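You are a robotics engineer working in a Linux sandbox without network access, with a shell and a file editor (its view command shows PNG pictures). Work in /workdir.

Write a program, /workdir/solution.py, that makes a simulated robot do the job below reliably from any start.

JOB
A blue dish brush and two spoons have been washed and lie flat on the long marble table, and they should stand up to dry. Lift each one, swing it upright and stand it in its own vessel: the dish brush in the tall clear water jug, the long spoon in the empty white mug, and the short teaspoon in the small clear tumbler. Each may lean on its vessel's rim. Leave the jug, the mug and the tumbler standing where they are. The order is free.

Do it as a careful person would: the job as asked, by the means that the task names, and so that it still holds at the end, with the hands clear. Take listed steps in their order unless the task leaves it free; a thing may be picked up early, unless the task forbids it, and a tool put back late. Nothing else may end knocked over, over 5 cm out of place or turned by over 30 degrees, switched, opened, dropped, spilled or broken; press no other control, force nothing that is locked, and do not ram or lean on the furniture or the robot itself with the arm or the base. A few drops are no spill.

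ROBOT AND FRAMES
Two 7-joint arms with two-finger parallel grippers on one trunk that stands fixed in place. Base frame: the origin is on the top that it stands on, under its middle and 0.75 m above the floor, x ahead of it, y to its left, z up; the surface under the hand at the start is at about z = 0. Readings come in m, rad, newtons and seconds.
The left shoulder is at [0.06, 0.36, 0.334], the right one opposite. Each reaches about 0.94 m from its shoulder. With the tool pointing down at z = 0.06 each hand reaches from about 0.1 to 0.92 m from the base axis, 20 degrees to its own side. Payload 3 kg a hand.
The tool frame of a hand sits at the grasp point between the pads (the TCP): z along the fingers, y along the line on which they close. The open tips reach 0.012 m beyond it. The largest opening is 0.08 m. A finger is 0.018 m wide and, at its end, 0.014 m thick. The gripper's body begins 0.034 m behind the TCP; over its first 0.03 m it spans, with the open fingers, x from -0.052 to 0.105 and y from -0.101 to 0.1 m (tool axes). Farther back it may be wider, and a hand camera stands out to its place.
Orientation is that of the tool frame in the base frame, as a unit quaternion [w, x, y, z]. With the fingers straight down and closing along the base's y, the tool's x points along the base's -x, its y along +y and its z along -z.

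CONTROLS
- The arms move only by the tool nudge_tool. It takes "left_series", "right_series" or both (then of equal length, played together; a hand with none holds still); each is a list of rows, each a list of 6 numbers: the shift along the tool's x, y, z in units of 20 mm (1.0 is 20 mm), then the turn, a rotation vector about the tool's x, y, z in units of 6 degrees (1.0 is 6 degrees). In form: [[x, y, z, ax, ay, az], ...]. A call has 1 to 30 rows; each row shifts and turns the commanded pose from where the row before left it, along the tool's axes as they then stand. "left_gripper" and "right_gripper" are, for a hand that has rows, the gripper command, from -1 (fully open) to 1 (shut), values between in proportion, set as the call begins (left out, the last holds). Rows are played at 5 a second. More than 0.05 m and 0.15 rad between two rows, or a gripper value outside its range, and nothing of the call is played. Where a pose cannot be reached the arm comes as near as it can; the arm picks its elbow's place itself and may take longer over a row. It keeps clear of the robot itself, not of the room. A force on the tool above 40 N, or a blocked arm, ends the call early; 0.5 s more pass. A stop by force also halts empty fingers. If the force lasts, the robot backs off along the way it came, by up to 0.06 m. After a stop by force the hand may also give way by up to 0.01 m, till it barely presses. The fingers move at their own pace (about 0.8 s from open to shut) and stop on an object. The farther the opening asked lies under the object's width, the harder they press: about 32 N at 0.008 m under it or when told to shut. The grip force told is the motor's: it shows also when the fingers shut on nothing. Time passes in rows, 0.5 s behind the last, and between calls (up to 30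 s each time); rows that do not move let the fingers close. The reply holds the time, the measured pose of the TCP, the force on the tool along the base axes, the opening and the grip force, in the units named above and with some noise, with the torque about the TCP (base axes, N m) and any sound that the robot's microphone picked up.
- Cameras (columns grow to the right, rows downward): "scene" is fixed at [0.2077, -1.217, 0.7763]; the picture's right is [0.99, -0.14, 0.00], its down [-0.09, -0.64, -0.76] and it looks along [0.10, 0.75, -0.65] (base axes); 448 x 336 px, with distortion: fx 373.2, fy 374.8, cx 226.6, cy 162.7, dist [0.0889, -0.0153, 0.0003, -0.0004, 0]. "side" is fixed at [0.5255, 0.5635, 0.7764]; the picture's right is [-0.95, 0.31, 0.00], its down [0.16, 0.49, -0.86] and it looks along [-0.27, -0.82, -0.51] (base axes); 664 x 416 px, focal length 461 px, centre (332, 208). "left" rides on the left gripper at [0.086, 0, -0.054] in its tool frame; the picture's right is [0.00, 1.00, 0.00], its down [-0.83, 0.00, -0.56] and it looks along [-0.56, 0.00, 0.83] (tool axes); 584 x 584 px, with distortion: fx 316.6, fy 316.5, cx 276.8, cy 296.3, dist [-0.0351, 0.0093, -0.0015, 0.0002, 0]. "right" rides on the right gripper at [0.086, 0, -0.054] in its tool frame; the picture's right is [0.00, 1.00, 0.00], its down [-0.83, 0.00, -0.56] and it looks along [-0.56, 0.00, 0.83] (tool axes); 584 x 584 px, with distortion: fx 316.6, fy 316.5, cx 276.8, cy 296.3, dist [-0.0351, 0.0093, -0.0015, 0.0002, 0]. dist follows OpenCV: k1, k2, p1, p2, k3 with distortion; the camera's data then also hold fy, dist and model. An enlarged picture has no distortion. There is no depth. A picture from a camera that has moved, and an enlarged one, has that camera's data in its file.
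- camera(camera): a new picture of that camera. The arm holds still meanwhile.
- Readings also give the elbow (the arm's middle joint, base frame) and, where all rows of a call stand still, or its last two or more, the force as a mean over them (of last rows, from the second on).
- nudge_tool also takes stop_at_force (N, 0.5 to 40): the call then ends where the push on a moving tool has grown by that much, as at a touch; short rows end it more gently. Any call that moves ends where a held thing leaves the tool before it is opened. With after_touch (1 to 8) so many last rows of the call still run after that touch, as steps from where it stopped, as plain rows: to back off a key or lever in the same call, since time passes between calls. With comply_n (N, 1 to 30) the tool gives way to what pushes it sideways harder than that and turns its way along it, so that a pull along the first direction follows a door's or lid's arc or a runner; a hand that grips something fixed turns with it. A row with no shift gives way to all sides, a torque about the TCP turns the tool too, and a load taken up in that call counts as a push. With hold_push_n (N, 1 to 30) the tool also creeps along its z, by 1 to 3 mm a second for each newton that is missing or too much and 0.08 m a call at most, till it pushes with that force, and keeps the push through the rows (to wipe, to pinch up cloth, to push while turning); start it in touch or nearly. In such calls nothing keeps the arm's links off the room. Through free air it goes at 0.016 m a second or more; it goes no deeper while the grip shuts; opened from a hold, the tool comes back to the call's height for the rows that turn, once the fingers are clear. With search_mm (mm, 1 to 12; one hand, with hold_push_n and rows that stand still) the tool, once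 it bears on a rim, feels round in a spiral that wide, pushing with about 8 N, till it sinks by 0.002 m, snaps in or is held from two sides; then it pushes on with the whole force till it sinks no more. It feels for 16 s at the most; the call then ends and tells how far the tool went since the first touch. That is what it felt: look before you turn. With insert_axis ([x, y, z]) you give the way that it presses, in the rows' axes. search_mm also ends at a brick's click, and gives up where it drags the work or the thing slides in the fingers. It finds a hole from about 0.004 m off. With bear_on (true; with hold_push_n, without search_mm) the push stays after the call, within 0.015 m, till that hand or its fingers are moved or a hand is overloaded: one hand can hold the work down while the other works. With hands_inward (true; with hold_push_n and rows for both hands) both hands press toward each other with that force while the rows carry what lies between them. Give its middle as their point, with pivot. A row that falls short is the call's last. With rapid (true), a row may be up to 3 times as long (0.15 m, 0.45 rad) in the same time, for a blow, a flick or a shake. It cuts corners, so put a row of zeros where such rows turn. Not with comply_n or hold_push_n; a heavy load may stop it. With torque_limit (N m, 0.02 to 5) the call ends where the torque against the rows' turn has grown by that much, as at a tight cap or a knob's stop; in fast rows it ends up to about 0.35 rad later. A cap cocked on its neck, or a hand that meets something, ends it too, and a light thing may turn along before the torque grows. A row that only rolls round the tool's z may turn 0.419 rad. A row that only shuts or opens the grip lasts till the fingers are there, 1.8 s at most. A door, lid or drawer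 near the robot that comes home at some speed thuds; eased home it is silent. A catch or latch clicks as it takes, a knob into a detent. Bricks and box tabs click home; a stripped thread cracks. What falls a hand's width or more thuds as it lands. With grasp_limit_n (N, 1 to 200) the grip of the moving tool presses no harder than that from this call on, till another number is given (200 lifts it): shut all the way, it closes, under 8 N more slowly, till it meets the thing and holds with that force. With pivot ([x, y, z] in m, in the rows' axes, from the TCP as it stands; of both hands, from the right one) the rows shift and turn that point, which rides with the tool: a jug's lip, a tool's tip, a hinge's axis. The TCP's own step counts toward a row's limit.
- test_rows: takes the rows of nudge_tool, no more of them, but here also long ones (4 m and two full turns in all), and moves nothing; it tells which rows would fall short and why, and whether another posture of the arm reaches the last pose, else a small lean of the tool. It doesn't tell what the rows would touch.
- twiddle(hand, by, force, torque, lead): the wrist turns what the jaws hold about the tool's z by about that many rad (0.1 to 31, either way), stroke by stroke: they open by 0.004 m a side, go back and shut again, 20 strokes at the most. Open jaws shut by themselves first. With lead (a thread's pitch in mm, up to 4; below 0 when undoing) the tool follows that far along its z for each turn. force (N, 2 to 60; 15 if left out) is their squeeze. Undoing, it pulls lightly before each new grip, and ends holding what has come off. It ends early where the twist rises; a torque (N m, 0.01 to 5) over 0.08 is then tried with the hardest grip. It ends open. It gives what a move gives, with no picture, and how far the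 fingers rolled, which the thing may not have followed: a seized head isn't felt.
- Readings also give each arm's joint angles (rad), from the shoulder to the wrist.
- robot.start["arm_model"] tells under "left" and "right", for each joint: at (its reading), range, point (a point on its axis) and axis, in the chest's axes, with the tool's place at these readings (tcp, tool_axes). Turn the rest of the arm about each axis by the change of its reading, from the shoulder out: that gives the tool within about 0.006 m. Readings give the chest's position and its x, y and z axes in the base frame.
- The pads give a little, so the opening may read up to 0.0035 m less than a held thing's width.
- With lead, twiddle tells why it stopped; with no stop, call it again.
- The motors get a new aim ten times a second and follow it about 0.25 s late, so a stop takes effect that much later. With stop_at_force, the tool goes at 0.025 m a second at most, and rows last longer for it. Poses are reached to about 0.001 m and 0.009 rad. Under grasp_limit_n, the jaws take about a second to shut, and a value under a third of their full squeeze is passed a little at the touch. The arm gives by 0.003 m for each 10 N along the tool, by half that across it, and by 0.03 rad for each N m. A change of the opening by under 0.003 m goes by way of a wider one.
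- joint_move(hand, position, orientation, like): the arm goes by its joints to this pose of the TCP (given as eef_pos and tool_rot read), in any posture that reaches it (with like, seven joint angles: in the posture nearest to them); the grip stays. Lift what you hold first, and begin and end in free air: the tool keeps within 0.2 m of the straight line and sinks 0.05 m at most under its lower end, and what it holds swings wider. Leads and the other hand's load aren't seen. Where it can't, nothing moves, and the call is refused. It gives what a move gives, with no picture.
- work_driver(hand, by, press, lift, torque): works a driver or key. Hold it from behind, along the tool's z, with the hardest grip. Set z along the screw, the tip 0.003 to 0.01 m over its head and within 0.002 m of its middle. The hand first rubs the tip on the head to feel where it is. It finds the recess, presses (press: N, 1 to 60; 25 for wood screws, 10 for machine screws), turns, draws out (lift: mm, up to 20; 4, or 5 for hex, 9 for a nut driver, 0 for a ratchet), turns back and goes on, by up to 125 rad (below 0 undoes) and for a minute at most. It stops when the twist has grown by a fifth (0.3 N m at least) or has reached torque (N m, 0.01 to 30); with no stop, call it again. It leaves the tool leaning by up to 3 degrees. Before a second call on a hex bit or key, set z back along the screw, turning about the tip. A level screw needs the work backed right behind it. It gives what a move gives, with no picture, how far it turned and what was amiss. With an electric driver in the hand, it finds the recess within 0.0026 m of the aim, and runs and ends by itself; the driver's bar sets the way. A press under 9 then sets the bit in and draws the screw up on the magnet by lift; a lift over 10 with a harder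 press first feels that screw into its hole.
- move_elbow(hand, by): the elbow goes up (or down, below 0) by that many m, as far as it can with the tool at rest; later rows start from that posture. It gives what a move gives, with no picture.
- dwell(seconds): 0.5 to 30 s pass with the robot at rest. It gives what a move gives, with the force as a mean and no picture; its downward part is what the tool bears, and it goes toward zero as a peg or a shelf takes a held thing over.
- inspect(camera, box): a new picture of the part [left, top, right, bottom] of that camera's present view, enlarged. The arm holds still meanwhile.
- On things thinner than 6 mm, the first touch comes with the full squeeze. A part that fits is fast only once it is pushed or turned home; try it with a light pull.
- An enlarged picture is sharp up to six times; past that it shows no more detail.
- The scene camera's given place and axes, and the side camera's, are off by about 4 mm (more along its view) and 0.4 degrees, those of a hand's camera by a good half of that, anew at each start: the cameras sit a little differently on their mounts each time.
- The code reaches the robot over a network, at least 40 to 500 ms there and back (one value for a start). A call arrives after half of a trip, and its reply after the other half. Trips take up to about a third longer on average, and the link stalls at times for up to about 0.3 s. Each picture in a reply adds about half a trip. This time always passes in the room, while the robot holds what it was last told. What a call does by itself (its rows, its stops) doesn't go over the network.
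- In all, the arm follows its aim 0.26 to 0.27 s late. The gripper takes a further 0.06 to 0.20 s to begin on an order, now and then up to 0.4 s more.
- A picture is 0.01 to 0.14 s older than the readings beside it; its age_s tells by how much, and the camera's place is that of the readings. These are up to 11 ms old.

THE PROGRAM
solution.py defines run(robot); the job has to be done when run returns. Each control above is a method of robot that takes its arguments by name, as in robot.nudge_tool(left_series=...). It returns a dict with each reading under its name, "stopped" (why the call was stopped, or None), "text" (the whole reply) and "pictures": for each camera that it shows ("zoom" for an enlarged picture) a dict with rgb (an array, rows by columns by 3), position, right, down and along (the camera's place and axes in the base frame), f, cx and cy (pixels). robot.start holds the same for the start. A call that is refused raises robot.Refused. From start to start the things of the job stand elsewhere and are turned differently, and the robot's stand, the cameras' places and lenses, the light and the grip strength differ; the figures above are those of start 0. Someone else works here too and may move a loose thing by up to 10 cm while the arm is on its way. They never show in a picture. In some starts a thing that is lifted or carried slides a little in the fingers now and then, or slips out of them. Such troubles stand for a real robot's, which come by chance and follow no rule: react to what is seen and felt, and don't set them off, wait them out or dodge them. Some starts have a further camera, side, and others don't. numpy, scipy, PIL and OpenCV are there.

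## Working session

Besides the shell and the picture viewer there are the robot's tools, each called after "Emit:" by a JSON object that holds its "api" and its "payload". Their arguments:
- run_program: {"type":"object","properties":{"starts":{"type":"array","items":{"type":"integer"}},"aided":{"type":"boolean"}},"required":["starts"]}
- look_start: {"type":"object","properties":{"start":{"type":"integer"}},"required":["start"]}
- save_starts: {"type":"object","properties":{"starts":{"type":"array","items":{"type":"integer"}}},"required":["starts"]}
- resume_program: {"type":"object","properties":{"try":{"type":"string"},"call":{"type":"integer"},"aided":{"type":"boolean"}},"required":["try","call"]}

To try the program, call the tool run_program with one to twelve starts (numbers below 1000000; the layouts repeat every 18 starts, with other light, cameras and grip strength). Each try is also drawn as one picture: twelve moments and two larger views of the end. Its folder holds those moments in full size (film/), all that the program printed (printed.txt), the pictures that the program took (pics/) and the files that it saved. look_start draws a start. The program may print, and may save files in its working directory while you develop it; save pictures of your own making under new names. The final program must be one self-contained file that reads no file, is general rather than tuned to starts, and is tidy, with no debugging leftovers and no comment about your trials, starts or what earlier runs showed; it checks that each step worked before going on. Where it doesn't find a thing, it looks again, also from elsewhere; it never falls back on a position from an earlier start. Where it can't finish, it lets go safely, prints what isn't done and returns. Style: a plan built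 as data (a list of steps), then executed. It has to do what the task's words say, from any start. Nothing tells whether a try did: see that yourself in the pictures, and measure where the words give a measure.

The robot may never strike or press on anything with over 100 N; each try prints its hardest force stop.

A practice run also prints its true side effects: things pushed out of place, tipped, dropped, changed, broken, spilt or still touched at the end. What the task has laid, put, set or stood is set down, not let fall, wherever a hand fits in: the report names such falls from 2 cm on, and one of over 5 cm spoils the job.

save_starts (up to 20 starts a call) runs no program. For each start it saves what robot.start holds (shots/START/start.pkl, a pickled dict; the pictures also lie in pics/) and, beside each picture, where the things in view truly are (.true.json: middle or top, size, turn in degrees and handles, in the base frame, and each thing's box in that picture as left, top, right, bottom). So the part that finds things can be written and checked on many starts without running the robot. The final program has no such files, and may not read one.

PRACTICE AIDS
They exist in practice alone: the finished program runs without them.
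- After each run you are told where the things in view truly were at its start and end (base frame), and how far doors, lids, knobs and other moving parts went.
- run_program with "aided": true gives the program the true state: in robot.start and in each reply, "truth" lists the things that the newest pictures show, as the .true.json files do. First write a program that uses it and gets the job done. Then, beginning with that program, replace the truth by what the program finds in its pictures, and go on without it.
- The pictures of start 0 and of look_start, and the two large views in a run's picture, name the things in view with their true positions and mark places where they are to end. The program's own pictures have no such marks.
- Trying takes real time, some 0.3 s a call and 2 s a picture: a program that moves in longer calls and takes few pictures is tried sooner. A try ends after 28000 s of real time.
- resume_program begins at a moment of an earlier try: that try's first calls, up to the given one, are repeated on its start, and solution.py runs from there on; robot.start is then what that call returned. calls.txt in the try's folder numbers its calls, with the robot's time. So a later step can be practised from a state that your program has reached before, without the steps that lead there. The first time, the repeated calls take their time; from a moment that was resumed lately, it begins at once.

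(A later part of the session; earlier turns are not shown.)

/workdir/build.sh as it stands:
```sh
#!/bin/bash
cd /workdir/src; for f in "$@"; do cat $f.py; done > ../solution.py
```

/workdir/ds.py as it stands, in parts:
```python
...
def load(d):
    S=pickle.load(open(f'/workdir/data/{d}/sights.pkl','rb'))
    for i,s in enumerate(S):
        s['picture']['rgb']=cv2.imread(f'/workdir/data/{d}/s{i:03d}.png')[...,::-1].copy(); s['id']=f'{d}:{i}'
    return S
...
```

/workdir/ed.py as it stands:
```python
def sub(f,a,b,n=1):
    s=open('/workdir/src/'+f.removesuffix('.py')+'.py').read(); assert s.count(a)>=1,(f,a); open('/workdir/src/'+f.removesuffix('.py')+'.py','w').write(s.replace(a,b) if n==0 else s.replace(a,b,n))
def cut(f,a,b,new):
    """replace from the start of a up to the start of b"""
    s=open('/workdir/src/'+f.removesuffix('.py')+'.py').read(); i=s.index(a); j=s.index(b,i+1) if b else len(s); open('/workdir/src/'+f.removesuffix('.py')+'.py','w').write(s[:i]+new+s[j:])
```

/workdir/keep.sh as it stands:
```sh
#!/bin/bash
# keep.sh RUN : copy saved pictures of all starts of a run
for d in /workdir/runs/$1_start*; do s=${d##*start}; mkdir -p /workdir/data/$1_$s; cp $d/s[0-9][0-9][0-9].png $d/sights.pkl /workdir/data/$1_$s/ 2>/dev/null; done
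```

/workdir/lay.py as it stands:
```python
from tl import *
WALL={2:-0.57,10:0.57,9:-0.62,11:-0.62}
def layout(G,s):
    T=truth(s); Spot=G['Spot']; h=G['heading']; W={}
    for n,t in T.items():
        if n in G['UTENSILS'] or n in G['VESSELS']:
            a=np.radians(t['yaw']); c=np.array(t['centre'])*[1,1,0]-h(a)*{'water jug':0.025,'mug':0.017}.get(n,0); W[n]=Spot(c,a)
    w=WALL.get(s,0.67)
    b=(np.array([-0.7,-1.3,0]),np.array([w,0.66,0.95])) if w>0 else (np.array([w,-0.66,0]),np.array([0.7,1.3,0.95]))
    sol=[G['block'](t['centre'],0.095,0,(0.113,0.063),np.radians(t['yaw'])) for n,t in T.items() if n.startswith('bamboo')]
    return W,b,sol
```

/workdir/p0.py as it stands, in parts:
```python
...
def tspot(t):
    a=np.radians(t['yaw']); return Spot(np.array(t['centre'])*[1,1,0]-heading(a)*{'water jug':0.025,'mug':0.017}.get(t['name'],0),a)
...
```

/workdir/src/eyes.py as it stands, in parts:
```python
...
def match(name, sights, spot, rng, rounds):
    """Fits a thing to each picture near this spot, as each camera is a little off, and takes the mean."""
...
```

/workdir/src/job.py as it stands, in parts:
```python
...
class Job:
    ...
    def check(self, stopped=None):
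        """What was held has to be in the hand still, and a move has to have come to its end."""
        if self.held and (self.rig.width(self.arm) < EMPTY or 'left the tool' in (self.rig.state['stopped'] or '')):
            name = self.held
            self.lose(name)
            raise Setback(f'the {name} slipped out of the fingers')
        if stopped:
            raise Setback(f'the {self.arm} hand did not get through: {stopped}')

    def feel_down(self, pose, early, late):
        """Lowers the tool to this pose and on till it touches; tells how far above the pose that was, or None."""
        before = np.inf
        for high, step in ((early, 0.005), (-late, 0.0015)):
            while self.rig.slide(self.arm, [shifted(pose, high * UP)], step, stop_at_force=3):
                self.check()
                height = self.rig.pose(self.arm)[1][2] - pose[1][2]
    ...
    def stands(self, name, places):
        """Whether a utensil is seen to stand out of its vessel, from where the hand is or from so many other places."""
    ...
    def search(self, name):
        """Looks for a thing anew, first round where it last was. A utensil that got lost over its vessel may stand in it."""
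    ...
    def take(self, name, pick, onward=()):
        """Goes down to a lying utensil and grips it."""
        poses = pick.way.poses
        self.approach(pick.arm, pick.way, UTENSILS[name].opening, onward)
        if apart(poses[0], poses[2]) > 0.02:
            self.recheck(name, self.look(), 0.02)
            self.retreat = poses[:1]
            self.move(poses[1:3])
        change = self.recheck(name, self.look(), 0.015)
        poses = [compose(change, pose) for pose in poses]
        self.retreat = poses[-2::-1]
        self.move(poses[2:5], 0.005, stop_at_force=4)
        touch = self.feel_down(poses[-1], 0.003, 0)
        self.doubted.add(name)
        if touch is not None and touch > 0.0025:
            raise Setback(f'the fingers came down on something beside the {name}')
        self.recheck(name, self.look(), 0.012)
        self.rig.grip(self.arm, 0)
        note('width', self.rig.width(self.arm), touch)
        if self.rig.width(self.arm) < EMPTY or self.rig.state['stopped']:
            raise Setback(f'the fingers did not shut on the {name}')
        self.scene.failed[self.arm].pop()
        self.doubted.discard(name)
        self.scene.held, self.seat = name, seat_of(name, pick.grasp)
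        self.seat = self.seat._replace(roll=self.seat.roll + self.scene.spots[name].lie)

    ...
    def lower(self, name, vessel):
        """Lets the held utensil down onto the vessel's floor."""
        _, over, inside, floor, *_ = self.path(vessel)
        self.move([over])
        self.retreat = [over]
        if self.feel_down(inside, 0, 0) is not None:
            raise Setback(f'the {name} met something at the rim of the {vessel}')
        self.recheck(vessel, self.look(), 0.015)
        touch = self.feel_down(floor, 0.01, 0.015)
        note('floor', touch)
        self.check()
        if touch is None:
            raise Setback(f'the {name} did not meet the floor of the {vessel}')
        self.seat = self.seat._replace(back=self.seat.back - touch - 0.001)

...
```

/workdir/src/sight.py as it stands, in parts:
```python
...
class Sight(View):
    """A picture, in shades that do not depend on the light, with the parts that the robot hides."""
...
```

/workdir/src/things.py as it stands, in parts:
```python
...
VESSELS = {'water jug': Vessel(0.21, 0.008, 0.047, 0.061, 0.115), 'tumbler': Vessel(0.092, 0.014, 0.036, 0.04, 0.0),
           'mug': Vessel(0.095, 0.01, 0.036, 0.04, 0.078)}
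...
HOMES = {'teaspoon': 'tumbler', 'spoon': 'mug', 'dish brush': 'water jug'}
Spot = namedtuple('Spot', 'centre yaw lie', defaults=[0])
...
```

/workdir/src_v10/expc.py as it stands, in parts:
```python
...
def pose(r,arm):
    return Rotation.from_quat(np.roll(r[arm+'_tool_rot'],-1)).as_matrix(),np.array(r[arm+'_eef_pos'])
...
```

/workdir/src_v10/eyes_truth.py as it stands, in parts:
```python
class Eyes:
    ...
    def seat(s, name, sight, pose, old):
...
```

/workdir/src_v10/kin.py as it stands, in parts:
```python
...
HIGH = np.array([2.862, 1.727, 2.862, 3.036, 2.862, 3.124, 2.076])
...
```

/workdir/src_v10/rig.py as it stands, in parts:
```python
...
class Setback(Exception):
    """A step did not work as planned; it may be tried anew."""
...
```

```bash
cd /workdir; ./keep.sh 038; cat > nq.sh <<'E'
#!/bin/bash
# nq.sh RUN : only the unusual notes
for d in runs/$1_start*; do echo "== ${d##*/} $(tail -1 $d/notes.txt | cut -d']' -f1)"; grep -E 'SETBACK|STOP|TEST|REFUSED|doubt|dragged|HIGH|seat.* 0\.[0-5][0-9]* \[|stands.* (1[0-4][0-9]|[0-9][0-9]?)$' $d/notes.txt | grep -v 'better left' | sed -E 's/^\[([0-9]+\/[0-9]+) [^]]*\]/\1/; s/Spot.*//; s/dish //; s/water //; s/stopped (in row [0-9]+ )?\((left|right) hand\): /\1/; s/; the commanded.*//; s/SETBACK/!!/; s/teaspoon/tsp/; s/ \(the readings.*//; s/hand would fall short: //' | cut -c1-${W:-110} | head -${N:-30} | tr '\n' '|'; echo; done
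E
chmod +x nq.sh; ./nq.sh 038
```

```text
== 038_start309 [382/76 628s 249M
69/21 STOP nudge_tool in row 9 the held thing left the tool|69/21 !! the spoon slipped out of the fingers|80/24 !! the spoon is not where it was|184/43 shift right tsp (0.1, 0.056, 0.0, 1.0, 0.0) HIGH |262/55 shift left brush (0.2, 0.119, 0.0, 1.0, 0.0) HIGH |283/57 !! the brush slipped out of the fingers|291/59 shift left brush (0.1, 0.099, 0.0, 1.0, 0.0) HIGH |332/65 STOP nudge_tool in row 15 the held thing left the tool|332/65 !! the brush slipped out of the fingers|
== 038_start310 [293/63 494s 267M
177/40 STOP nudge_tool in row 9 the held thing left the tool|177/40 !! the spoon slipped out of the fingers|
== 038_start311 [300/57 548s 266M
173/37 !! the spoon met something at the rim of the mug|265/50 !! the jug is not where it was|
== 038_start312 [270/56 545s 251M

== 038_start313 [213/49 363s 986M
113/27 dragged [ 0.111  0.046 -0.   ] -0.001 None|135/33 seat spoon 1 0.575 [ 43.  31. 276.  -9.] e 3 -0 1|138/34 seat spoon 2 0.578 [ 43.  31. 276.  -9.] e 3 -0 1|
== 038_start314 [261/52 491s 249M

== 038_start315 [410/89 730s 722M
151/38 dragged [-0.111  0.046 -0.   ] -0.001 None|364/79 !! there is no room for the hand over the jug|365/79 !! there is no room for the hand over the jug|
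== 038_start316 [364/73 632s 251M
19/7 REFUSED joint_move it found no way there; nothing moved|21/7 REFUSED joint_move it found no way there; nothing moved|131/29 doubt tumbler 0.194 0.959|166/32 !! the left hand did not get through: it fell short|168/32 !! the left hand did not get through: it fell short|234/46 stands tsp 64|234/46 !! the tsp is not seen in the tumbler|238/48 stands tsp 69|246/50 stands tsp 148|246/50 !! the tsp stands already|271/53 STOP nudge_tool in row 1 the force on the tool passed its limit at 40 N|271/53 !! the fingers did not shut on the spoon|
== 038_start317 [257/56 505s 249M
141/35 !! the jug is not where it was|162/40 doubt tumbler -0.066 0.916|179/44 shift left spoon (0.45, 0.091, 0.175, 1.0, 0.0) HIGH |
```

View /workdir/runs/038_start314/film.png

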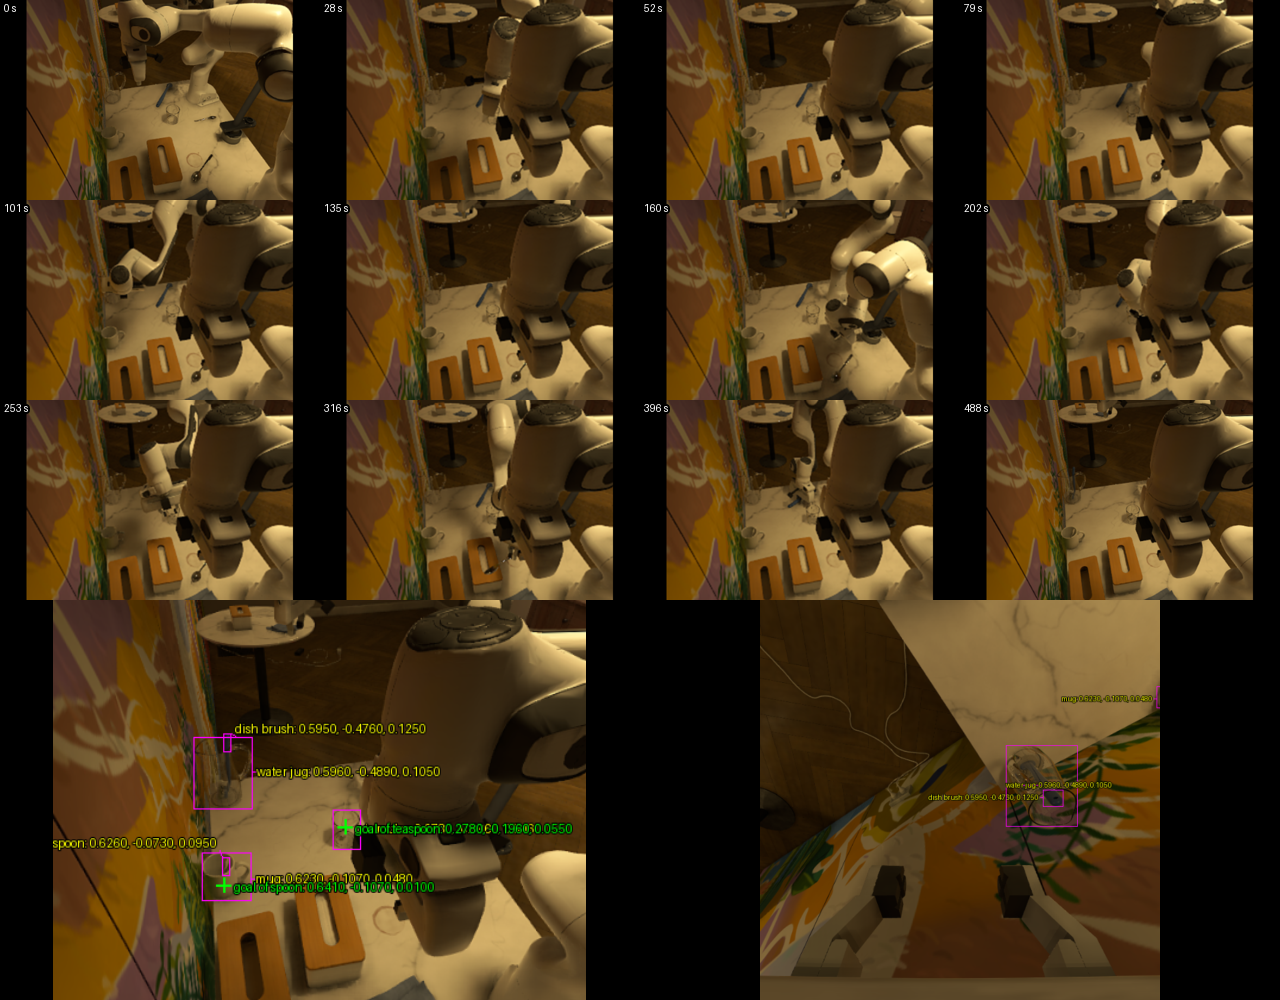

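```bash
cd /workdir; f(){ awk -F'[][/]' -v a=$2 -v b=$3 '$2>=a && $2<=b' runs/$1/notes.txt | sed -E 's/^\[([0-9]+\/[0-9]+) [^]]*\]/\1/' | cut -c1-130; }; f 038_start311 160 185; python3 rl.py 038_start311 169 175 spoon | cut -c1-170; f 038_start315 340 385; f 038_start316 150 175;  python3 rl.py 038_start316 163 170 -q | cut -c1-200; f 038_start316 247 285; python3 rl.py 038_start316 267 272 spoon | cut -c1-170
```

```text
166/36 seat spoon 1 1.038 [60. 46. 12.  3.] e 2 -0 -2
166/36 close mug False 0.708 0.467 e -1 -1
169/37 seat spoon 2 0.989 [60. 46. 13.  3.] e 1 -0 -2
173/37 SETBACK the spoon met something at the rim of the mug
175/37 place 3.817
183/38 seat spoon 1 0.895 [60. 45. 13.  3.] e 1 -0 -2
183/38 close mug False 0.593 0.465 e -1 0
169 camera r 
       spoon [0.437, -0.209, 0.219] yaw -58.0 tilt 79 {'foot_top_z': [0.125, 0.314]}
170 test_r r rows 16 g None f None 
       spoon [0.437, -0.209, 0.219] yaw -58.0 tilt 79 {'foot_top_z': [0.125, 0.314]}
171 nudge_ r rows 1 g None f None t 277.5 p [ 0.437 -0.206  0.254] w 0.0089 ff 23.1 F [0.1, -0.4, -0.1] q 
       spoon [0.437, -0.208, 0.22] yaw -60.0 tilt 79 {'foot_top_z': [0.126, 0.315]}
172 nudge_ r rows 14 g None f 3 t 279.8 p [ 0.437 -0.207  0.224] w 0.0088 ff 23.2 F [-0.2, -0.1, 0.6] q  STOP stopped in row 8 (right hand): the force on the tool changed
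       spoon [0.437, -0.209, 0.191] yaw -60.0 tilt 79 {'foot_top_z': [0.096, 0.286]}
173 nudge_ r rows 9 g None f 3 t 280.9 p [ 0.438 -0.207  0.224] w 0.0088 ff 23.3 F [-0.1, 0.2, -0.4] q  STOP stopped in row 2 (right hand): the force on the tool changed 
       spoon [0.437, -0.21, 0.191] yaw -60.0 tilt 79 {'foot_top_z': [0.096, 0.286]}
174 nudge_ r rows 3 g 1.0 f None t 282.2 p [ 0.438 -0.207  0.224] w 0.0088 ff 22.4 F [-0.2, 0.8, -0.4] q 
       spoon [0.437, -0.21, 0.191] yaw -60.0 tilt 79 {'foot_top_z': [0.096, 0.286]}
175 nudge_ r rows 2 g None f None t 283.4 p [ 0.438 -0.207  0.253] w 0.0088 ff 22.9 F [0.6, -1.5, -0.2] q 
       spoon [0.438, -0.209, 0.219] yaw -58.0 tilt 79 {'foot_top_z': [0.124, 0.314]}
344/75 close dish brush False 0.869 1.267 e 7 -1 0
344/75 lift left dish brush (0.0, 0.029, 0.785, 1.0, 0.0) 2.327
355/76 close dish brush False 0.987 1.207 e 0 2 -0
357/77 close dish brush False 0.954 1.422 e -1 2 -0
361/78 close dish brush False 0.964 0.826 e 1 1 0
362/78 width 0.024 None
364/79 seat dish brush 1 1.08 [35. 46.  0.  0.] e -1 -1 0
364/79 SETBACK there is no room for the hand over the water jug
365/79 SETBACK there is no room for the hand over the water jug
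371/79 guess dish brush 0.65 1 e -1 -1 -1
374/80 close dish brush False 0.978 1.26 e 1 3 -1
374/80 lift left dish brush (0.0, 0.029, 0.785, 1.0, 0.0) 0.916
379/81 close dish brush False 0.991 1.206 e -1 4 -1
381/82 close dish brush False 0.978 1.422 e -2 3 -1
385/83 close dish brush False 0.993 0.904 e -1 2 -1
160/31 close teaspoon False 0.817 1.5 e -1 1 0
164/32 close teaspoon False 0.848 0.981 e 1 -1 -2
165/32 width 0.002 None
166/32 SETBACK the left hand did not get through: it fell short
168/32 SETBACK the left hand did not get through: it fell short
169/32 guess teaspoon 0.65 1 e -153 5 21
174/33 close teaspoon False -0.032 1.367 e -154 3 21
174/33 guess teaspoon 0.974 0.979 e 3 2 2
163 nudge_ l rows 2 g None f 3 t 299.1 p [-0.102  0.079  0.015] w 0.032 ff 0.1 F [-0.9, -0.7, -0.6] q [0.01, -0.62, 2.55, 2.55, 2.46, -0.02, -0.98]
164 camera l 
165 nudge_ l rows 3 g 1.0 f None t 301.9 p [-0.102  0.079  0.015] w 0.002 ff 38.0 F [-0.1, 1.2, 0.4] q [0.01, -0.62, 2.55, 2.55, 2.46, -0.02, -0.98]
166 nudge_ l rows 17 g None f None t 306.2 p [-0.157  0.221  0.02 ] w 0.002 ff 38.0 F [0.3, 0.6, -0.3] q [0.79, -0.62, 2.43, 2.74, 2.51, 0.07, -0.83]
167 nudge_ l rows 3 g 0.35 f None t 308.1 p [-0.157  0.221  0.02 ] w 0.0262 ff 0.0 F [0.8, -0.4, -0.3] q [0.79, -0.62, 2.43, 2.74, 2.51, 0.07, -0.83]
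168 nudge_ l rows 4 g None f None t 309.8 p [-0.157  0.221  0.07 ] w 0.0262 ff 0.0 F [0.2, 0.0, -0.3] q [0.86, -0.38, 2.3, 2.8, 2.42, -0.1, -0.86]
169 nudge_ l rows 3 g -0.1499999999999999 f None t 311.5 p [-0.157  0.221  0.07 ] w 0.0461 ff 0.1 F [0.2, 0.7, -0.6] q [0.86, -0.38, 2.3, 2.8, 2.42, -0.1, -0.85]
170 joint_ l t 313.2 p [-0.213  0.157  0.067] w 0.0461 ff 0.1 F [0.5, 0.7, -0.3] q [0.92, -0.56, 2.04, 2.77, 2.06, 0.28, -0.75]
247/50 shift left spoon (3.85, 0.106, 0.873, 1.0, -0.419) skim Spot(centre=array([-0.03 ,  0.199,  0.   ]), yaw=np.float64(0.45780
266/52 close spoon True 0.934 0.878 e -0 1 1
270/53 close spoon False 0.914 0.722 e 0 1 -0
271/53 STOP nudge_tool stopped in row 1 (left hand): the force on the tool passed its limit at 40 N (the readings are from after t
271/53 width 0.011 None
271/53 SETBACK the fingers did not shut on the spoon
273/53 guess spoon 0.65 1 e 1 -6 22
276/55 close spoon True 1.032 1.174 e -0 1 -0
279/57 close spoon True 1.022 1.267 e -1 0 -0
279/57 shift left spoon (3.75, 0.057, 0.873, 1.0, -0.419) skim Spot(centre=array([0.022, 0.169, 0.   ]), yaw=np.float64(0.06314498
267 nudge_ l rows 9 g None f 4 t 480.3 p [0.01  0.212 0.035] w 0.0362 ff 0.0 F [0.7, 0.4, 0.1] q 
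       spoon [0.009, 0.201, 0.009] yaw 76.0 tilt 0 {'foot_top_z': [0.0, 0.018]}
268 nudge_ l rows 4 g None f 3 t 482.0 p [0.009 0.212 0.018] w 0.0362 ff 0.0 F [-0.5, -0.3, 1.0] q 
       spoon [0.009, 0.201, 0.009] yaw 76.0 tilt 0 {'foot_top_z': [0.0, 0.018]}
269 nudge_ l rows 2 g None f 3 t 483.3 p [0.009 0.212 0.015] w 0.0362 ff 0.0 F [0.1, 0.2, 0.5] q 
       spoon [0.009, 0.201, 0.009] yaw 76.0 tilt 0 {'foot_top_z': [0.0, 0.018]}
270 camera l 
       spoon [0.009, 0.201, 0.009] yaw 76.0 tilt 0 {'foot_top_z': [0.0, 0.018]}
271 nudge_ l rows 3 g 1.0 f None t 485.7 p [0.01  0.211 0.016] w 0.0113 ff 0.1 F [-0.1, 0.3, -0.2] q  STOP stopped in row 1 (left hand): the force on the tool passed its 
       spoon [0.003, 0.204, 0.009] yaw 54.0 tilt 4 {'foot_top_z': [-0.001, 0.019]}
272 nudge_ l rows 3 g 0.11750000000000005 f None t 487.6 p [0.01  0.211 0.016] w 0.0348 ff 0.0 F [0.3, 0.1, 0.0] q 
       spoon [0.003, 0.204, 0.009] yaw 54.0 tilt 0 {'foot_top_z': [0.0, 0.018]}
```

```bash
cd /workdir; python3 - <<'E'
import glob,re
H={'teaspoon':'tumbler','spoon':'mug','dish brush':'water jug'}
for f in sorted(glob.glob('runs/03[0-9]_start*/notes.txt')):
    full=set(); out=[]
    for l in open(f):
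        m=re.search(r'\] stands (.*) (\d+)$',l)
        if m and int(m[2])>120: full.add(H[m[1]])
        m=re.search(r'\] (doubt|guess|close) (tumbler|mug|water jug) (?:False )?(\S+)',l)
        if m and m[2] in full: out.append(m[1][0]+m[2][0]+m[3][:4])
    if out: print(f[5:17],*out[:14])
E
```

```text
033_start205 dt0.13
037_start308 dm0.21
038_start317 dt-0.0 gt0.65 ct0.85 gt0.83 ct0.85
```

```bash
cd /workdir; cat > q43.py <<'E'
from p0 import *
for d in ('036_243','036_236','036_226'):
    S=load(d); R={}
    for s in S[::2]:
        if 'go_and_look' not in s['why']: continue
        T=s['truth']; v=None
        for n,h in HOMES.items():
            if n in T and h in T and T[n]['centre'][2]>0.05 and np.linalg.norm((T[n]['centre']-tspot(T[h]).centre)[:2])<0.04:
                v=v or Sight(s['picture'],s['camera'],s['state']); m=match(h,[v],tspot(T[h]),rng,5)
                if m.view>0.6: R.setdefault(h,[]).append(round(m.quality,2))
    print(d,{k:[float(x) for x in v] for k,v in R.items()})
E
python3 q43.py; cat > e_.py <<'E'
from ed import *
sub('job',"""        if stopped:
            raise Setback(f'the {self.arm} hand did not get through: {stopped}')
""",'''        if stopped:
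            raise (self.bump if 'force' in stopped else Setback)(f'the {self.arm} hand did not get through: {stopped}')

    def bump(self, trouble):
        """The setback for a touch that was not expected: the vessels near the hand may have been moved."""
        hand = self.rig.pose(self.arm)[1] * [1, 1, 0]
        self.doubted |= {name for name in VESSELS.keys() & self.scene.spots if np.linalg.norm(self.scene.spots[name].centre - hand) < 0.3}
        return Setback(trouble)
''')
sub('job',"raise Setback(f'the fingers came down on something","raise self.bump(f'the hand came down on something")
sub('job',"raise Setback(f'the {name} met something at the rim of the {vessel}')","raise self.bump(f'something was in the way into the {vessel}')")
E
python3 e_.py; grep -h -o "hand did not get through: .*" runs/0[23]*/notes.txt | sed -E 's/row [0-9]+//; s/\((left|right) hand\)//; s/at [0-9]+ N//' | cut -c1-130 | sort | uniq -c; export OMP_NUM_THREADS=1; python3 mock.py 4 | cut -c1-150;  ./build.sh kin cam body rig things plan room sight shapes eyes dev job main
```

```text
036_243 {'mug': [0.7, 0.94, 0.98], 'tumbler': [0.75, 0.64, 0.64, 0.74, 0.68, 0.83]}
036_236 {'mug': [0.45, 0.91, 0.82, 0.89, 0.94, 0.96]}
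036_226 {'water jug': [0.92]}
     10 hand did not get through: it fell short
      6 hand did not get through: it found no way
      9 hand did not get through: stopped in  : the force on the tool changed by as much as was asked; the commanded pose now lies on the 
4 ++++++++++++++++++++++++++a done 3 {'j': 126, 'c': 46, 'n': 72} 20s shift right spoon (0.6, 0.106, 0.0, 1.0, 0.0) skim  | shift left brush (0.1, 0.0
```

Emit:
{"api": "run_program", "payload": {"starts": [318,319,320,321,322,323,324,325,326], "aided": true}}

```text
start 318: the program ran to its end; ended at 683 s after 358 calls; force stops 0; side effects: none; picture: runs/039_start318/film.png
truly, at the start (base frame, m): dish brush middle [0.215, -0.64, 0.02], turned -62.0 degrees; water jug middle [0.467, -0.603, 0.105], turned 69.0 degrees; spoon middle [0.147, 0.0, 0.009], turned -77.0 degrees; mug middle [0.58, -0.242, 0.048], turned -176.0 degrees; teaspoon middle [-0.036, -0.236, 0.007], turned 165.0 degrees; tumbler middle [0.384, -0.369, 0.046], turned -54.0 degrees; bamboo lid middle [0.585, -0.03, 0.085], turned -88.0 degrees; bamboo lid middle [0.41, -0.1, 0.085], turned -93.0 degrees; tissue middle [0.407, -0.1, 0.068]
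truly, at the end (base frame, m): dish brush middle [0.475, -0.607, 0.125], turned -144.0 degrees; water jug middle [0.467, -0.603, 0.105], turned 69.0 degrees; spoon middle [0.613, -0.218, 0.083], turned -128.0 degrees; mug middle [0.58, -0.242, 0.048], turned -176.0 degrees; teaspoon middle [0.392, -0.381, 0.066], turned 129.0 degrees; tumbler middle [0.384, -0.369, 0.046], turned -54.0 degrees
The teaspoon stands in the tumbler.
The spoon stands in the mug.
The dish brush stands in the water jug.

start 319: the program ran to its end; ended at 366 s after 233 calls; force stops 0; side effects: none; picture: runs/039_start319/film.png
truly, at the start (base frame, m): dish brush middle [0.163, -0.588, 0.02], turned 56.0 degrees; water jug middle [0.404, -0.509, 0.105], turned -134.0 degrees; spoon middle [0.109, -0.198, 0.009], turned 82.0 degrees; mug middle [0.547, -0.203, 0.048], turned 92.0 degrees; teaspoon middle [-0.014, -0.106, 0.007], turned 21.0 degrees; tumbler middle [0.387, -0.314, 0.046], turned 105.0 degrees; bamboo lid middle [0.41, 0.0, 0.085], turned -93.0 degrees; tissue middle [0.407, 0.0, 0.068]; bamboo lid middle [0.585, 0.07, 0.085], turned -88.0 degrees; tissue box middle [0.41, 0.0, 0.041], turned -93.0 degrees; tissue box middle [0.585, 0.07, 0.041], turned -88.0 degrees
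truly, at the end (base frame, m): dish brush middle [0.434, -0.469, 0.124], turned -116.0 degrees; water jug middle [0.404, -0.509, 0.105], turned -134.0 degrees; spoon middle [0.56, -0.197, 0.083], turned -121.0 degrees; mug middle [0.547, -0.203, 0.048], turned 92.0 degrees; teaspoon middle [0.379, -0.324, 0.067], turned 52.0 degrees; tumbler middle [0.387, -0.314, 0.046], turned 105.0 degrees
The teaspoon stands in the tumbler.
The spoon stands in the mug.
The dish brush stands in the water jug.

start 320: the program ran to its end; ended at 388 s after 226 calls; force stops 0; side effects: none; picture: runs/039_start320/film.png
truly, at the start (base frame, m): dish brush middle [0.33, -0.377, 0.02], turned 68.0 degrees; water jug middle [0.563, -0.44, 0.105], turned -140.0 degrees; spoon middle [0.108, -0.139, 0.009], turned -11.0 degrees; mug middle [0.573, -0.225, 0.048], turned 136.0 degrees; teaspoon middle [0.14, 0.058, 0.007], turned -26.0 degrees; tumbler middle [0.365, -0.181, 0.046], turned -52.0 degrees
truly, at the end (base frame, m): dish brush middle [0.564, -0.403, 0.126], turned -57.0 degrees; water jug middle [0.563, -0.44, 0.105], turned -140.0 degrees; spoon middle [0.608, -0.222, 0.083], turned -146.0 degrees; mug middle [0.573, -0.225, 0.048], turned 136.0 degrees; teaspoon middle [0.352, -0.181, 0.067], turned 4.0 degrees; tumbler middle [0.365, -0.181, 0.046], turned -52.0 degrees
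The teaspoon stands in the tumbler.
The spoon stands in the mug.
The dish brush stands in the water jug.

start 321: the program ran to its end; ended at 531 s after 288 calls; force stops 0; side effects: none; picture: runs/039_start321/film.png
truly, at the start (base frame, m): dish brush middle [0.06, -0.546, 0.02], turned -157.0 degrees; water jug middle [0.495, -0.691, 0.105], turned 19.0 degrees; spoon middle [0.245, -0.29, 0.009], turned 159.0 degrees; mug middle [0.567, -0.447, 0.048], turned -20.0 degrees; teaspoon middle [0.079, -0.161, 0.007], turned -34.0 degrees; tumbler middle [0.315, -0.439, 0.046], turned -50.0 degrees; bamboo lid middle [0.41, -0.1, 0.085], turned -93.0 degrees; tissue middle [0.406, -0.1, 0.068]; bamboo lid middle [0.585, -0.03, 0.085], turned -88.0 degrees
truly, at the end (base frame, m): dish brush middle [0.491, -0.681, 0.125], turned -140.0 degrees; water jug middle [0.495, -0.691, 0.105], turned 19.0 degrees; spoon middle [0.568, -0.421, 0.083], turned -129.0 degrees; mug middle [0.567, -0.447, 0.048], turned -20.0 degrees; teaspoon middle [0.308, -0.428, 0.067], turned -52.0 degrees; tumbler middle [0.315, -0.439, 0.046], turned -50.0 degrees
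The teaspoon stands in the tumbler.
The spoon stands in the mug.
The dish brush stands in the water jug.

start 322: the program ran to its end; ended at 387 s after 250 calls; force stops 0; side effects: none; picture: runs/039_start322/film.png
truly, at the start (base frame, m): dish brush middle [0.144, -0.763, 0.02], turned -82.0 degrees; water jug middle [0.369, -0.808, 0.105], turned -168.0 degrees; spoon middle [0.079, -0.18, 0.009], turned 178.0 degrees; mug middle [0.559, -0.717, 0.048], turned -126.0 degrees; teaspoon middle [0.208, -0.373, 0.007], turned 143.0 degrees; tumbler middle [0.301, -0.557, 0.046], turned -145.0 degrees; bamboo lid middle [0.585, -0.13, 0.085], turned -88.0 degrees; bamboo lid middle [0.41, -0.2, 0.085], turned -93.0 degrees; tissue middle [0.406, -0.2, 0.068]
truly, at the end (base frame, m): dish brush middle [0.376, -0.825, 0.126], turned 49.0 degrees; water jug middle [0.369, -0.808, 0.105], turned -168.0 degrees; spoon middle [0.572, -0.729, 0.083], turned 101.0 degrees; mug middle [0.559, -0.717, 0.048], turned -126.0 degrees; teaspoon middle [0.325, -0.545, 0.077], turned -157.0 degrees; tumbler middle [0.301, -0.557, 0.046], turned -145.0 degrees
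The teaspoon stands in the tumbler.
The spoon stands in the mug.
The dish brush stands in the water jug.

start 323: the program ran to its end; ended at 497 s after 319 calls; force stops 0; side effects: none; picture: runs/039_start323/film.png
truly, at the start (base frame, m): dish brush middle [0.167, -0.639, 0.02], turned -114.0 degrees; water jug middle [0.543, -0.706, 0.105], turned 68.0 degrees; spoon middle [0.203, -0.048, 0.009], turned 13.0 degrees; mug middle [0.578, -0.406, 0.048], turned -102.0 degrees; teaspoon middle [0.109, -0.202, 0.007], turned -104.0 degrees; tumbler middle [0.325, -0.498, 0.046], turned -106.0 degrees; bamboo lid middle [0.585, -0.03, 0.085], turned -88.0 degrees; bamboo lid middle [0.41, -0.1, 0.085], turned -93.0 degrees; tissue middle [0.406, -0.1, 0.068]; tissue box middle [0.585, -0.03, 0.041], turned -88.0 degrees
truly, at the end (base frame, m): dish brush middle [0.504, -0.735, 0.131], turned -34.0 degrees; water jug middle [0.543, -0.706, 0.105], turned 68.0 degrees; spoon middle [0.591, -0.363, 0.083], turned -115.0 degrees; mug middle [0.578, -0.406, 0.048], turned -102.0 degrees; teaspoon middle [0.317, -0.488, 0.067], turned -64.0 degrees; tumbler middle [0.325, -0.498, 0.046], turned -106.0 degrees
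The teaspoon stands in the tumbler.
The spoon stands in the mug.
The dish brush stands in the water jug.

start 324: the program ran to its end; ended at 461 s after 278 calls; force stops 0; side effects: none; picture: runs/039_start324/film.png
truly, at the start (base frame, m): dish brush middle [0.211, -0.695, 0.02], turned -42.0 degrees; water jug middle [0.461, -0.672, 0.105], turned 49.0 degrees; spoon middle [0.222, -0.05, 0.009], turned 9.0 degrees; mug middle [0.61, -0.465, 0.048], turned 72.0 degrees; teaspoon middle [0.167, -0.152, 0.007], turned 26.0 degrees; tumbler middle [0.413, -0.396, 0.046], turned -134.0 degrees; bamboo lid middle [0.585, -0.03, 0.085], turned -88.0 degrees; bamboo lid middle [0.41, -0.1, 0.085], turned -93.0 degrees; tissue middle [0.407, -0.1, 0.068]
truly, at the end (base frame, m): dish brush middle [0.427, -0.711, 0.124], turned 47.0 degrees; water jug middle [0.461, -0.672, 0.105], turned 49.0 degrees; spoon middle [0.623, -0.463, 0.083], turned -135.0 degrees; mug middle [0.61, -0.465, 0.048], turned 72.0 degrees; teaspoon middle [0.403, -0.388, 0.067], turned -34.0 degrees; tumbler middle [0.413, -0.396, 0.046], turned -134.0 degrees
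The teaspoon stands in the tumbler.
The spoon stands in the mug.
The dish brush stands in the water jug.

start 325: the program ran to its end; ended at 733 s after 478 calls; force stops 0; side effects: none; picture: runs/039_start325/film.png
truly, at the start (base frame, m): dish brush middle [0.141, -0.559, 0.02], turned -116.0 degrees; water jug middle [0.588, -0.756, 0.105], turned -164.0 degrees; spoon middle [0.085, -0.131, 0.009], turned 163.0 degrees; mug middle [0.611, -0.503, 0.048], turned -41.0 degrees; teaspoon middle [0.054, -0.277, 0.007], turned -176.0 degrees; tumbler middle [0.431, -0.384, 0.046], turned 12.0 degrees; bamboo lid middle [0.41, -0.2, 0.085], turned -93.0 degrees; tissue middle [0.407, -0.2, 0.068]; bamboo lid middle [0.585, -0.13, 0.085], turned -88.0 degrees
truly, at the end (base frame, m): dish brush middle [0.596, -0.74, 0.123], turned -32.0 degrees; water jug middle [0.588, -0.756, 0.105], turned -164.0 degrees; spoon middle [0.615, -0.471, 0.083], turned -133.0 degrees; mug middle [0.611, -0.503, 0.048], turned -41.0 degrees; teaspoon middle [0.437, -0.397, 0.066], turned 110.0 degrees; tumbler middle [0.431, -0.384, 0.046], turned 12.0 degrees
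The teaspoon stands in the tumbler.
The spoon stands in the mug.
The dish brush stands in the water jug.

start 326: the program ran to its end; ended at 641 s after 410 calls; force stops 0; side effects: none; picture: runs/039_start326/film.png
truly, at the start (base frame, m): dish brush middle [-0.19, 0.306, 0.02], turned 94.0 degrees; water jug middle [-0.296, 0.542, 0.105], turned 179.0 degrees; spoon middle [-0.021, 0.158, 0.009], turned 48.0 degrees; mug middle [-0.342, 0.391, 0.048], turned 8.0 degrees; teaspoon middle [-0.066, 0.366, 0.007], turned 129.0 degrees; tumbler middle [-0.467, 0.185, 0.046], turned -173.0 degrees
truly, at the end (base frame, m): dish brush middle [-0.264, 0.57, 0.126], turned -108.0 degrees; water jug middle [-0.296, 0.542, 0.105], turned 179.0 degrees; spoon middle [-0.337, 0.402, 0.083], turned -150.0 degrees; mug middle [-0.342, 0.391, 0.048], turned 8.0 degrees; teaspoon middle [-0.45, 0.164, 0.077], turned 133.0 degrees; tumbler middle [-0.467, 0.185, 0.046], turned -173.0 degrees
The teaspoon stands in the tumbler.
The spoon stands in the mug.
The dish brush stands in the water jug.
```

```bash
cd /workdir; ./keep.sh 039; ./nq.sh 039
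```

```text
== 039_start318 [354/75 700s 1025M
81/18 dragged [ 0.148  0.061 -0.   ] -0.001 None|99/22 STOP nudge_tool in row 11 the held thing left the tool|99/22 !! the tsp slipped out of the fingers|122/27 STOP nudge_tool in row 9 the held thing left the tool|122/27 !! the tsp slipped out of the fingers|139/31 STOP nudge_tool in row 11 the held thing left the tool|139/31 !! the tsp slipped out of the fingers|314/65 STOP nudge_tool in row 10 the held thing left the tool|314/65 !! the brush slipped out of the fingers|
== 039_start319 [229/50 442s 251M

== 039_start320 [222/49 468s 248M

== 039_start321 [279/52 541s 250M
192/40 shift right brush (0.7, 0.119, -0.349, -1.0, 0.0) HIGH |
== 039_start322 [243/51 454s 251M
106/27 stands tsp 125|
== 039_start323 [313/67 568s 250M
82/25 STOP nudge_tool in row 11 the held thing left the tool|82/25 !! the tsp slipped out of the fingers|184/42 STOP nudge_tool in row 11 the held thing left the tool|184/42 !! the spoon slipped out of the fingers|236/53 stands spoon 74|236/53 !! the spoon is not seen in the mug|240/55 !! the spoon stands already|
== 039_start324 [273/55 546s 250M
203/42 !! the brush is not where it was|
== 039_start325 [471/94 783s 1226M
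123/25 dragged [ 0.028  0.028 -0.   ] -0.001 None|168/34 STOP nudge_tool in row 12 the held thing left the tool|168/34 !! the tsp slipped out of the fingers|190/40 STOP nudge_tool in row 12 the held thing left the tool|190/40 !! the tsp slipped out of the fingers|365/69 STOP nudge_tool in row 8 the held thing left the tool|365/69 !! the brush slipped out of the fingers|382/73 STOP nudge_tool in row 14 the held thing left the tool|382/73 !! the brush slipped out of the fingers|402/78 !! the brush slipped out of the fingers|422/83 !! the brush slipped out of the fingers|471/94 stands brush 136|
== 039_start326 [393/80 720s 717M
85/21 dragged [ 0.061  0.148 -0.   ] -0.001 None|127/31 !! the tsp is not where it was|157/37 !! there is no clear way for the left arm|209/48 seat tsp 1 0.414 [37.  4. -1. -0.] e 2 0 0|212/49 seat tsp 2 0.437 [36.  6. -1.  0.] e 2 -0 1|244/54 !! the left hand did not get through: it fell short|250/55 !! the spoon is not where it was|
```

```bash
cd /workdir && ls && cat final.py && wc -l src/*.py
```

```text
an10.py
an11.py
an12.py
an13.py
an14.py
an15.py
an16.py
an17.py
an18.py
an19.py
an20.py
an21.py
an22.py
an23.py
an24.py
an25.py
an26.py
an27.py
an28.py
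an29.py
an30.py
an31.py
an32.py
an33.py
an34.py
an4.py
an5.py
an6.py
an7.py
an8.py
an9.py
bound.pkl
bound2.pkl
bound3.pkl
build.sh
data
draw.py
ds.py
e1.py
e_.py
ed.py
errs.py
final.py
fromlog.py
keep.sh
lay.py
mock.py
nq.sh
nt.sh
p0.py
p1.py
p10.py
p11.py
p12.py
p13.py
p13b.py
p14.py
p15.py
p15b.py
p16.py
p17.py
p17b.py
p18.py
p19.py
p2.py
p20.py
p21.py
p22.py
p22b.py
p23.py
p24.py
p25.py
p26.py
p27.py
p28.py
p29.py
p3.py
p30.py
p31.py
p32.py
p33.py
p34.py
p35.py
p35b.py
p4.py
p5.py
p6.py
p7.py
p8.py
p9.py
pics
q1.py
q10.py
q11.py
q12.py
q13.py
q14.py
q15.py
q16.py
q17.py
q18.py
q19.py
q2.py
q20.py
q21.py
q22.py
q23.py
q24.py
q25.py
q26.py
q27.py
q28.py
q29.py
q3.py
q30.py
q31.py
q32.py
q33.py
q34.py
q35.py
q36.py
q37.py
q38.py
q39.py
q4.py
q40.py
q41.py
q42.py
q43.py
q5.py
q6.py
q7.py
q8.py
q9.py
rl.py
runs
shots
solution.py
src
src_v1
src_v10
src_v2
src_v3
src_v4
src_v5
src_v6
src_v7
src_v8
src_v9
st0.pkl
st1.pkl
start0
tl.py
v1.py
v2.py
v3.py
zF.pkl
zf0.pkl
zf1.pkl
import re,ast,collections,sys
parts='head kin cam body rig things plan room sight shapes eyes job main'.split()
text='\n\n\n'.join(open(f'/workdir/src/{p}.py').read().strip('\n') for p in parts)+'\n'
text=text.replace('"""\n\n\nfrom coll','"""\nfrom coll',1)
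lines=[l for l in text.split('\n') if not re.match(r'\s*note\(',l) and not l.endswith('# dev')]
text='\n'.join(lines); tree=ast.parse(text)
out=sys.argv[1] if len(sys.argv)>1 else '/workdir/solution.py'
open(out,'w').write(text)
words=collections.Counter(re.findall(r'[A-Za-z_]\w*',re.sub(r'(?s)""".*?"""|#[^\n]*','',text)))
for n in ast.walk(tree):
    names=[n.name] if isinstance(n,(ast.FunctionDef,ast.ClassDef)) else [n.id] if isinstance(n,ast.Name) and isinstance(n.ctx,ast.Store) else [n.attr] if isinstance(n,ast.Attribute) and isinstance(n.ctx,ast.Store) else [a.asname or a.name for a in n.names] if isinstance(n,(ast.Import,ast.ImportFrom)) else [n.arg] if isinstance(n,ast.arg) else []
    for x in names:
        if words[x]<2 and x not in('run','__init__','_'): print('unused',x,n.lineno)
for f in ast.walk(tree):
    if isinstance(f,ast.FunctionDef):
        st={n.id for n in ast.walk(f) if isinstance(n,ast.Name) and isinstance(n.ctx,ast.Store)}|{a.arg for a in f.args.args}
        ld={n.id for n in ast.walk(f) if isinstance(n,ast.Name) and isinstance(n.ctx,ast.Load)}
        if st-ld-{'_','self'}: print('unused in',f.name,st-ld-{'_','self'})
print(len(lines),'lines, longest',max(map(len,lines)),'; over 150:',sum(len(l)>150 for l in lines)); assert 'note(' not in text and 'LOG' not in text
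   207 src/body.py
    29 src/cam.py
    44 src/dev.py
    27 src/exp1.py
    19 src/exp10.py
    13 src/exp11.py
    41 src/exp12.py
    39 src/exp13.py
    27 src/exp14.py
    26 src/exp15.py
    13 src/exp16.py
    16 src/exp2.py
    16 src/exp3.py
    80 src/exp4.py
    18 src/exp5.py
    26 src/exp6.py
    25 src/exp7.py
    46 src/exp8.py
    17 src/exp9.py
    40 src/expb.py
    30 src/expc.py
    51 src/expp.py
    17 src/expu.py
   167 src/eyes.py
    23 src/eyes_truth.py
     6 src/head.py
   659 src/job.py
   103 src/kin.py
    48 src/main.py
   252 src/plan.py
   141 src/rig.py
    27 src/room.py
    59 src/shapes.py
   179 src/sight.py
    90 src/things.py
  2621 total
```

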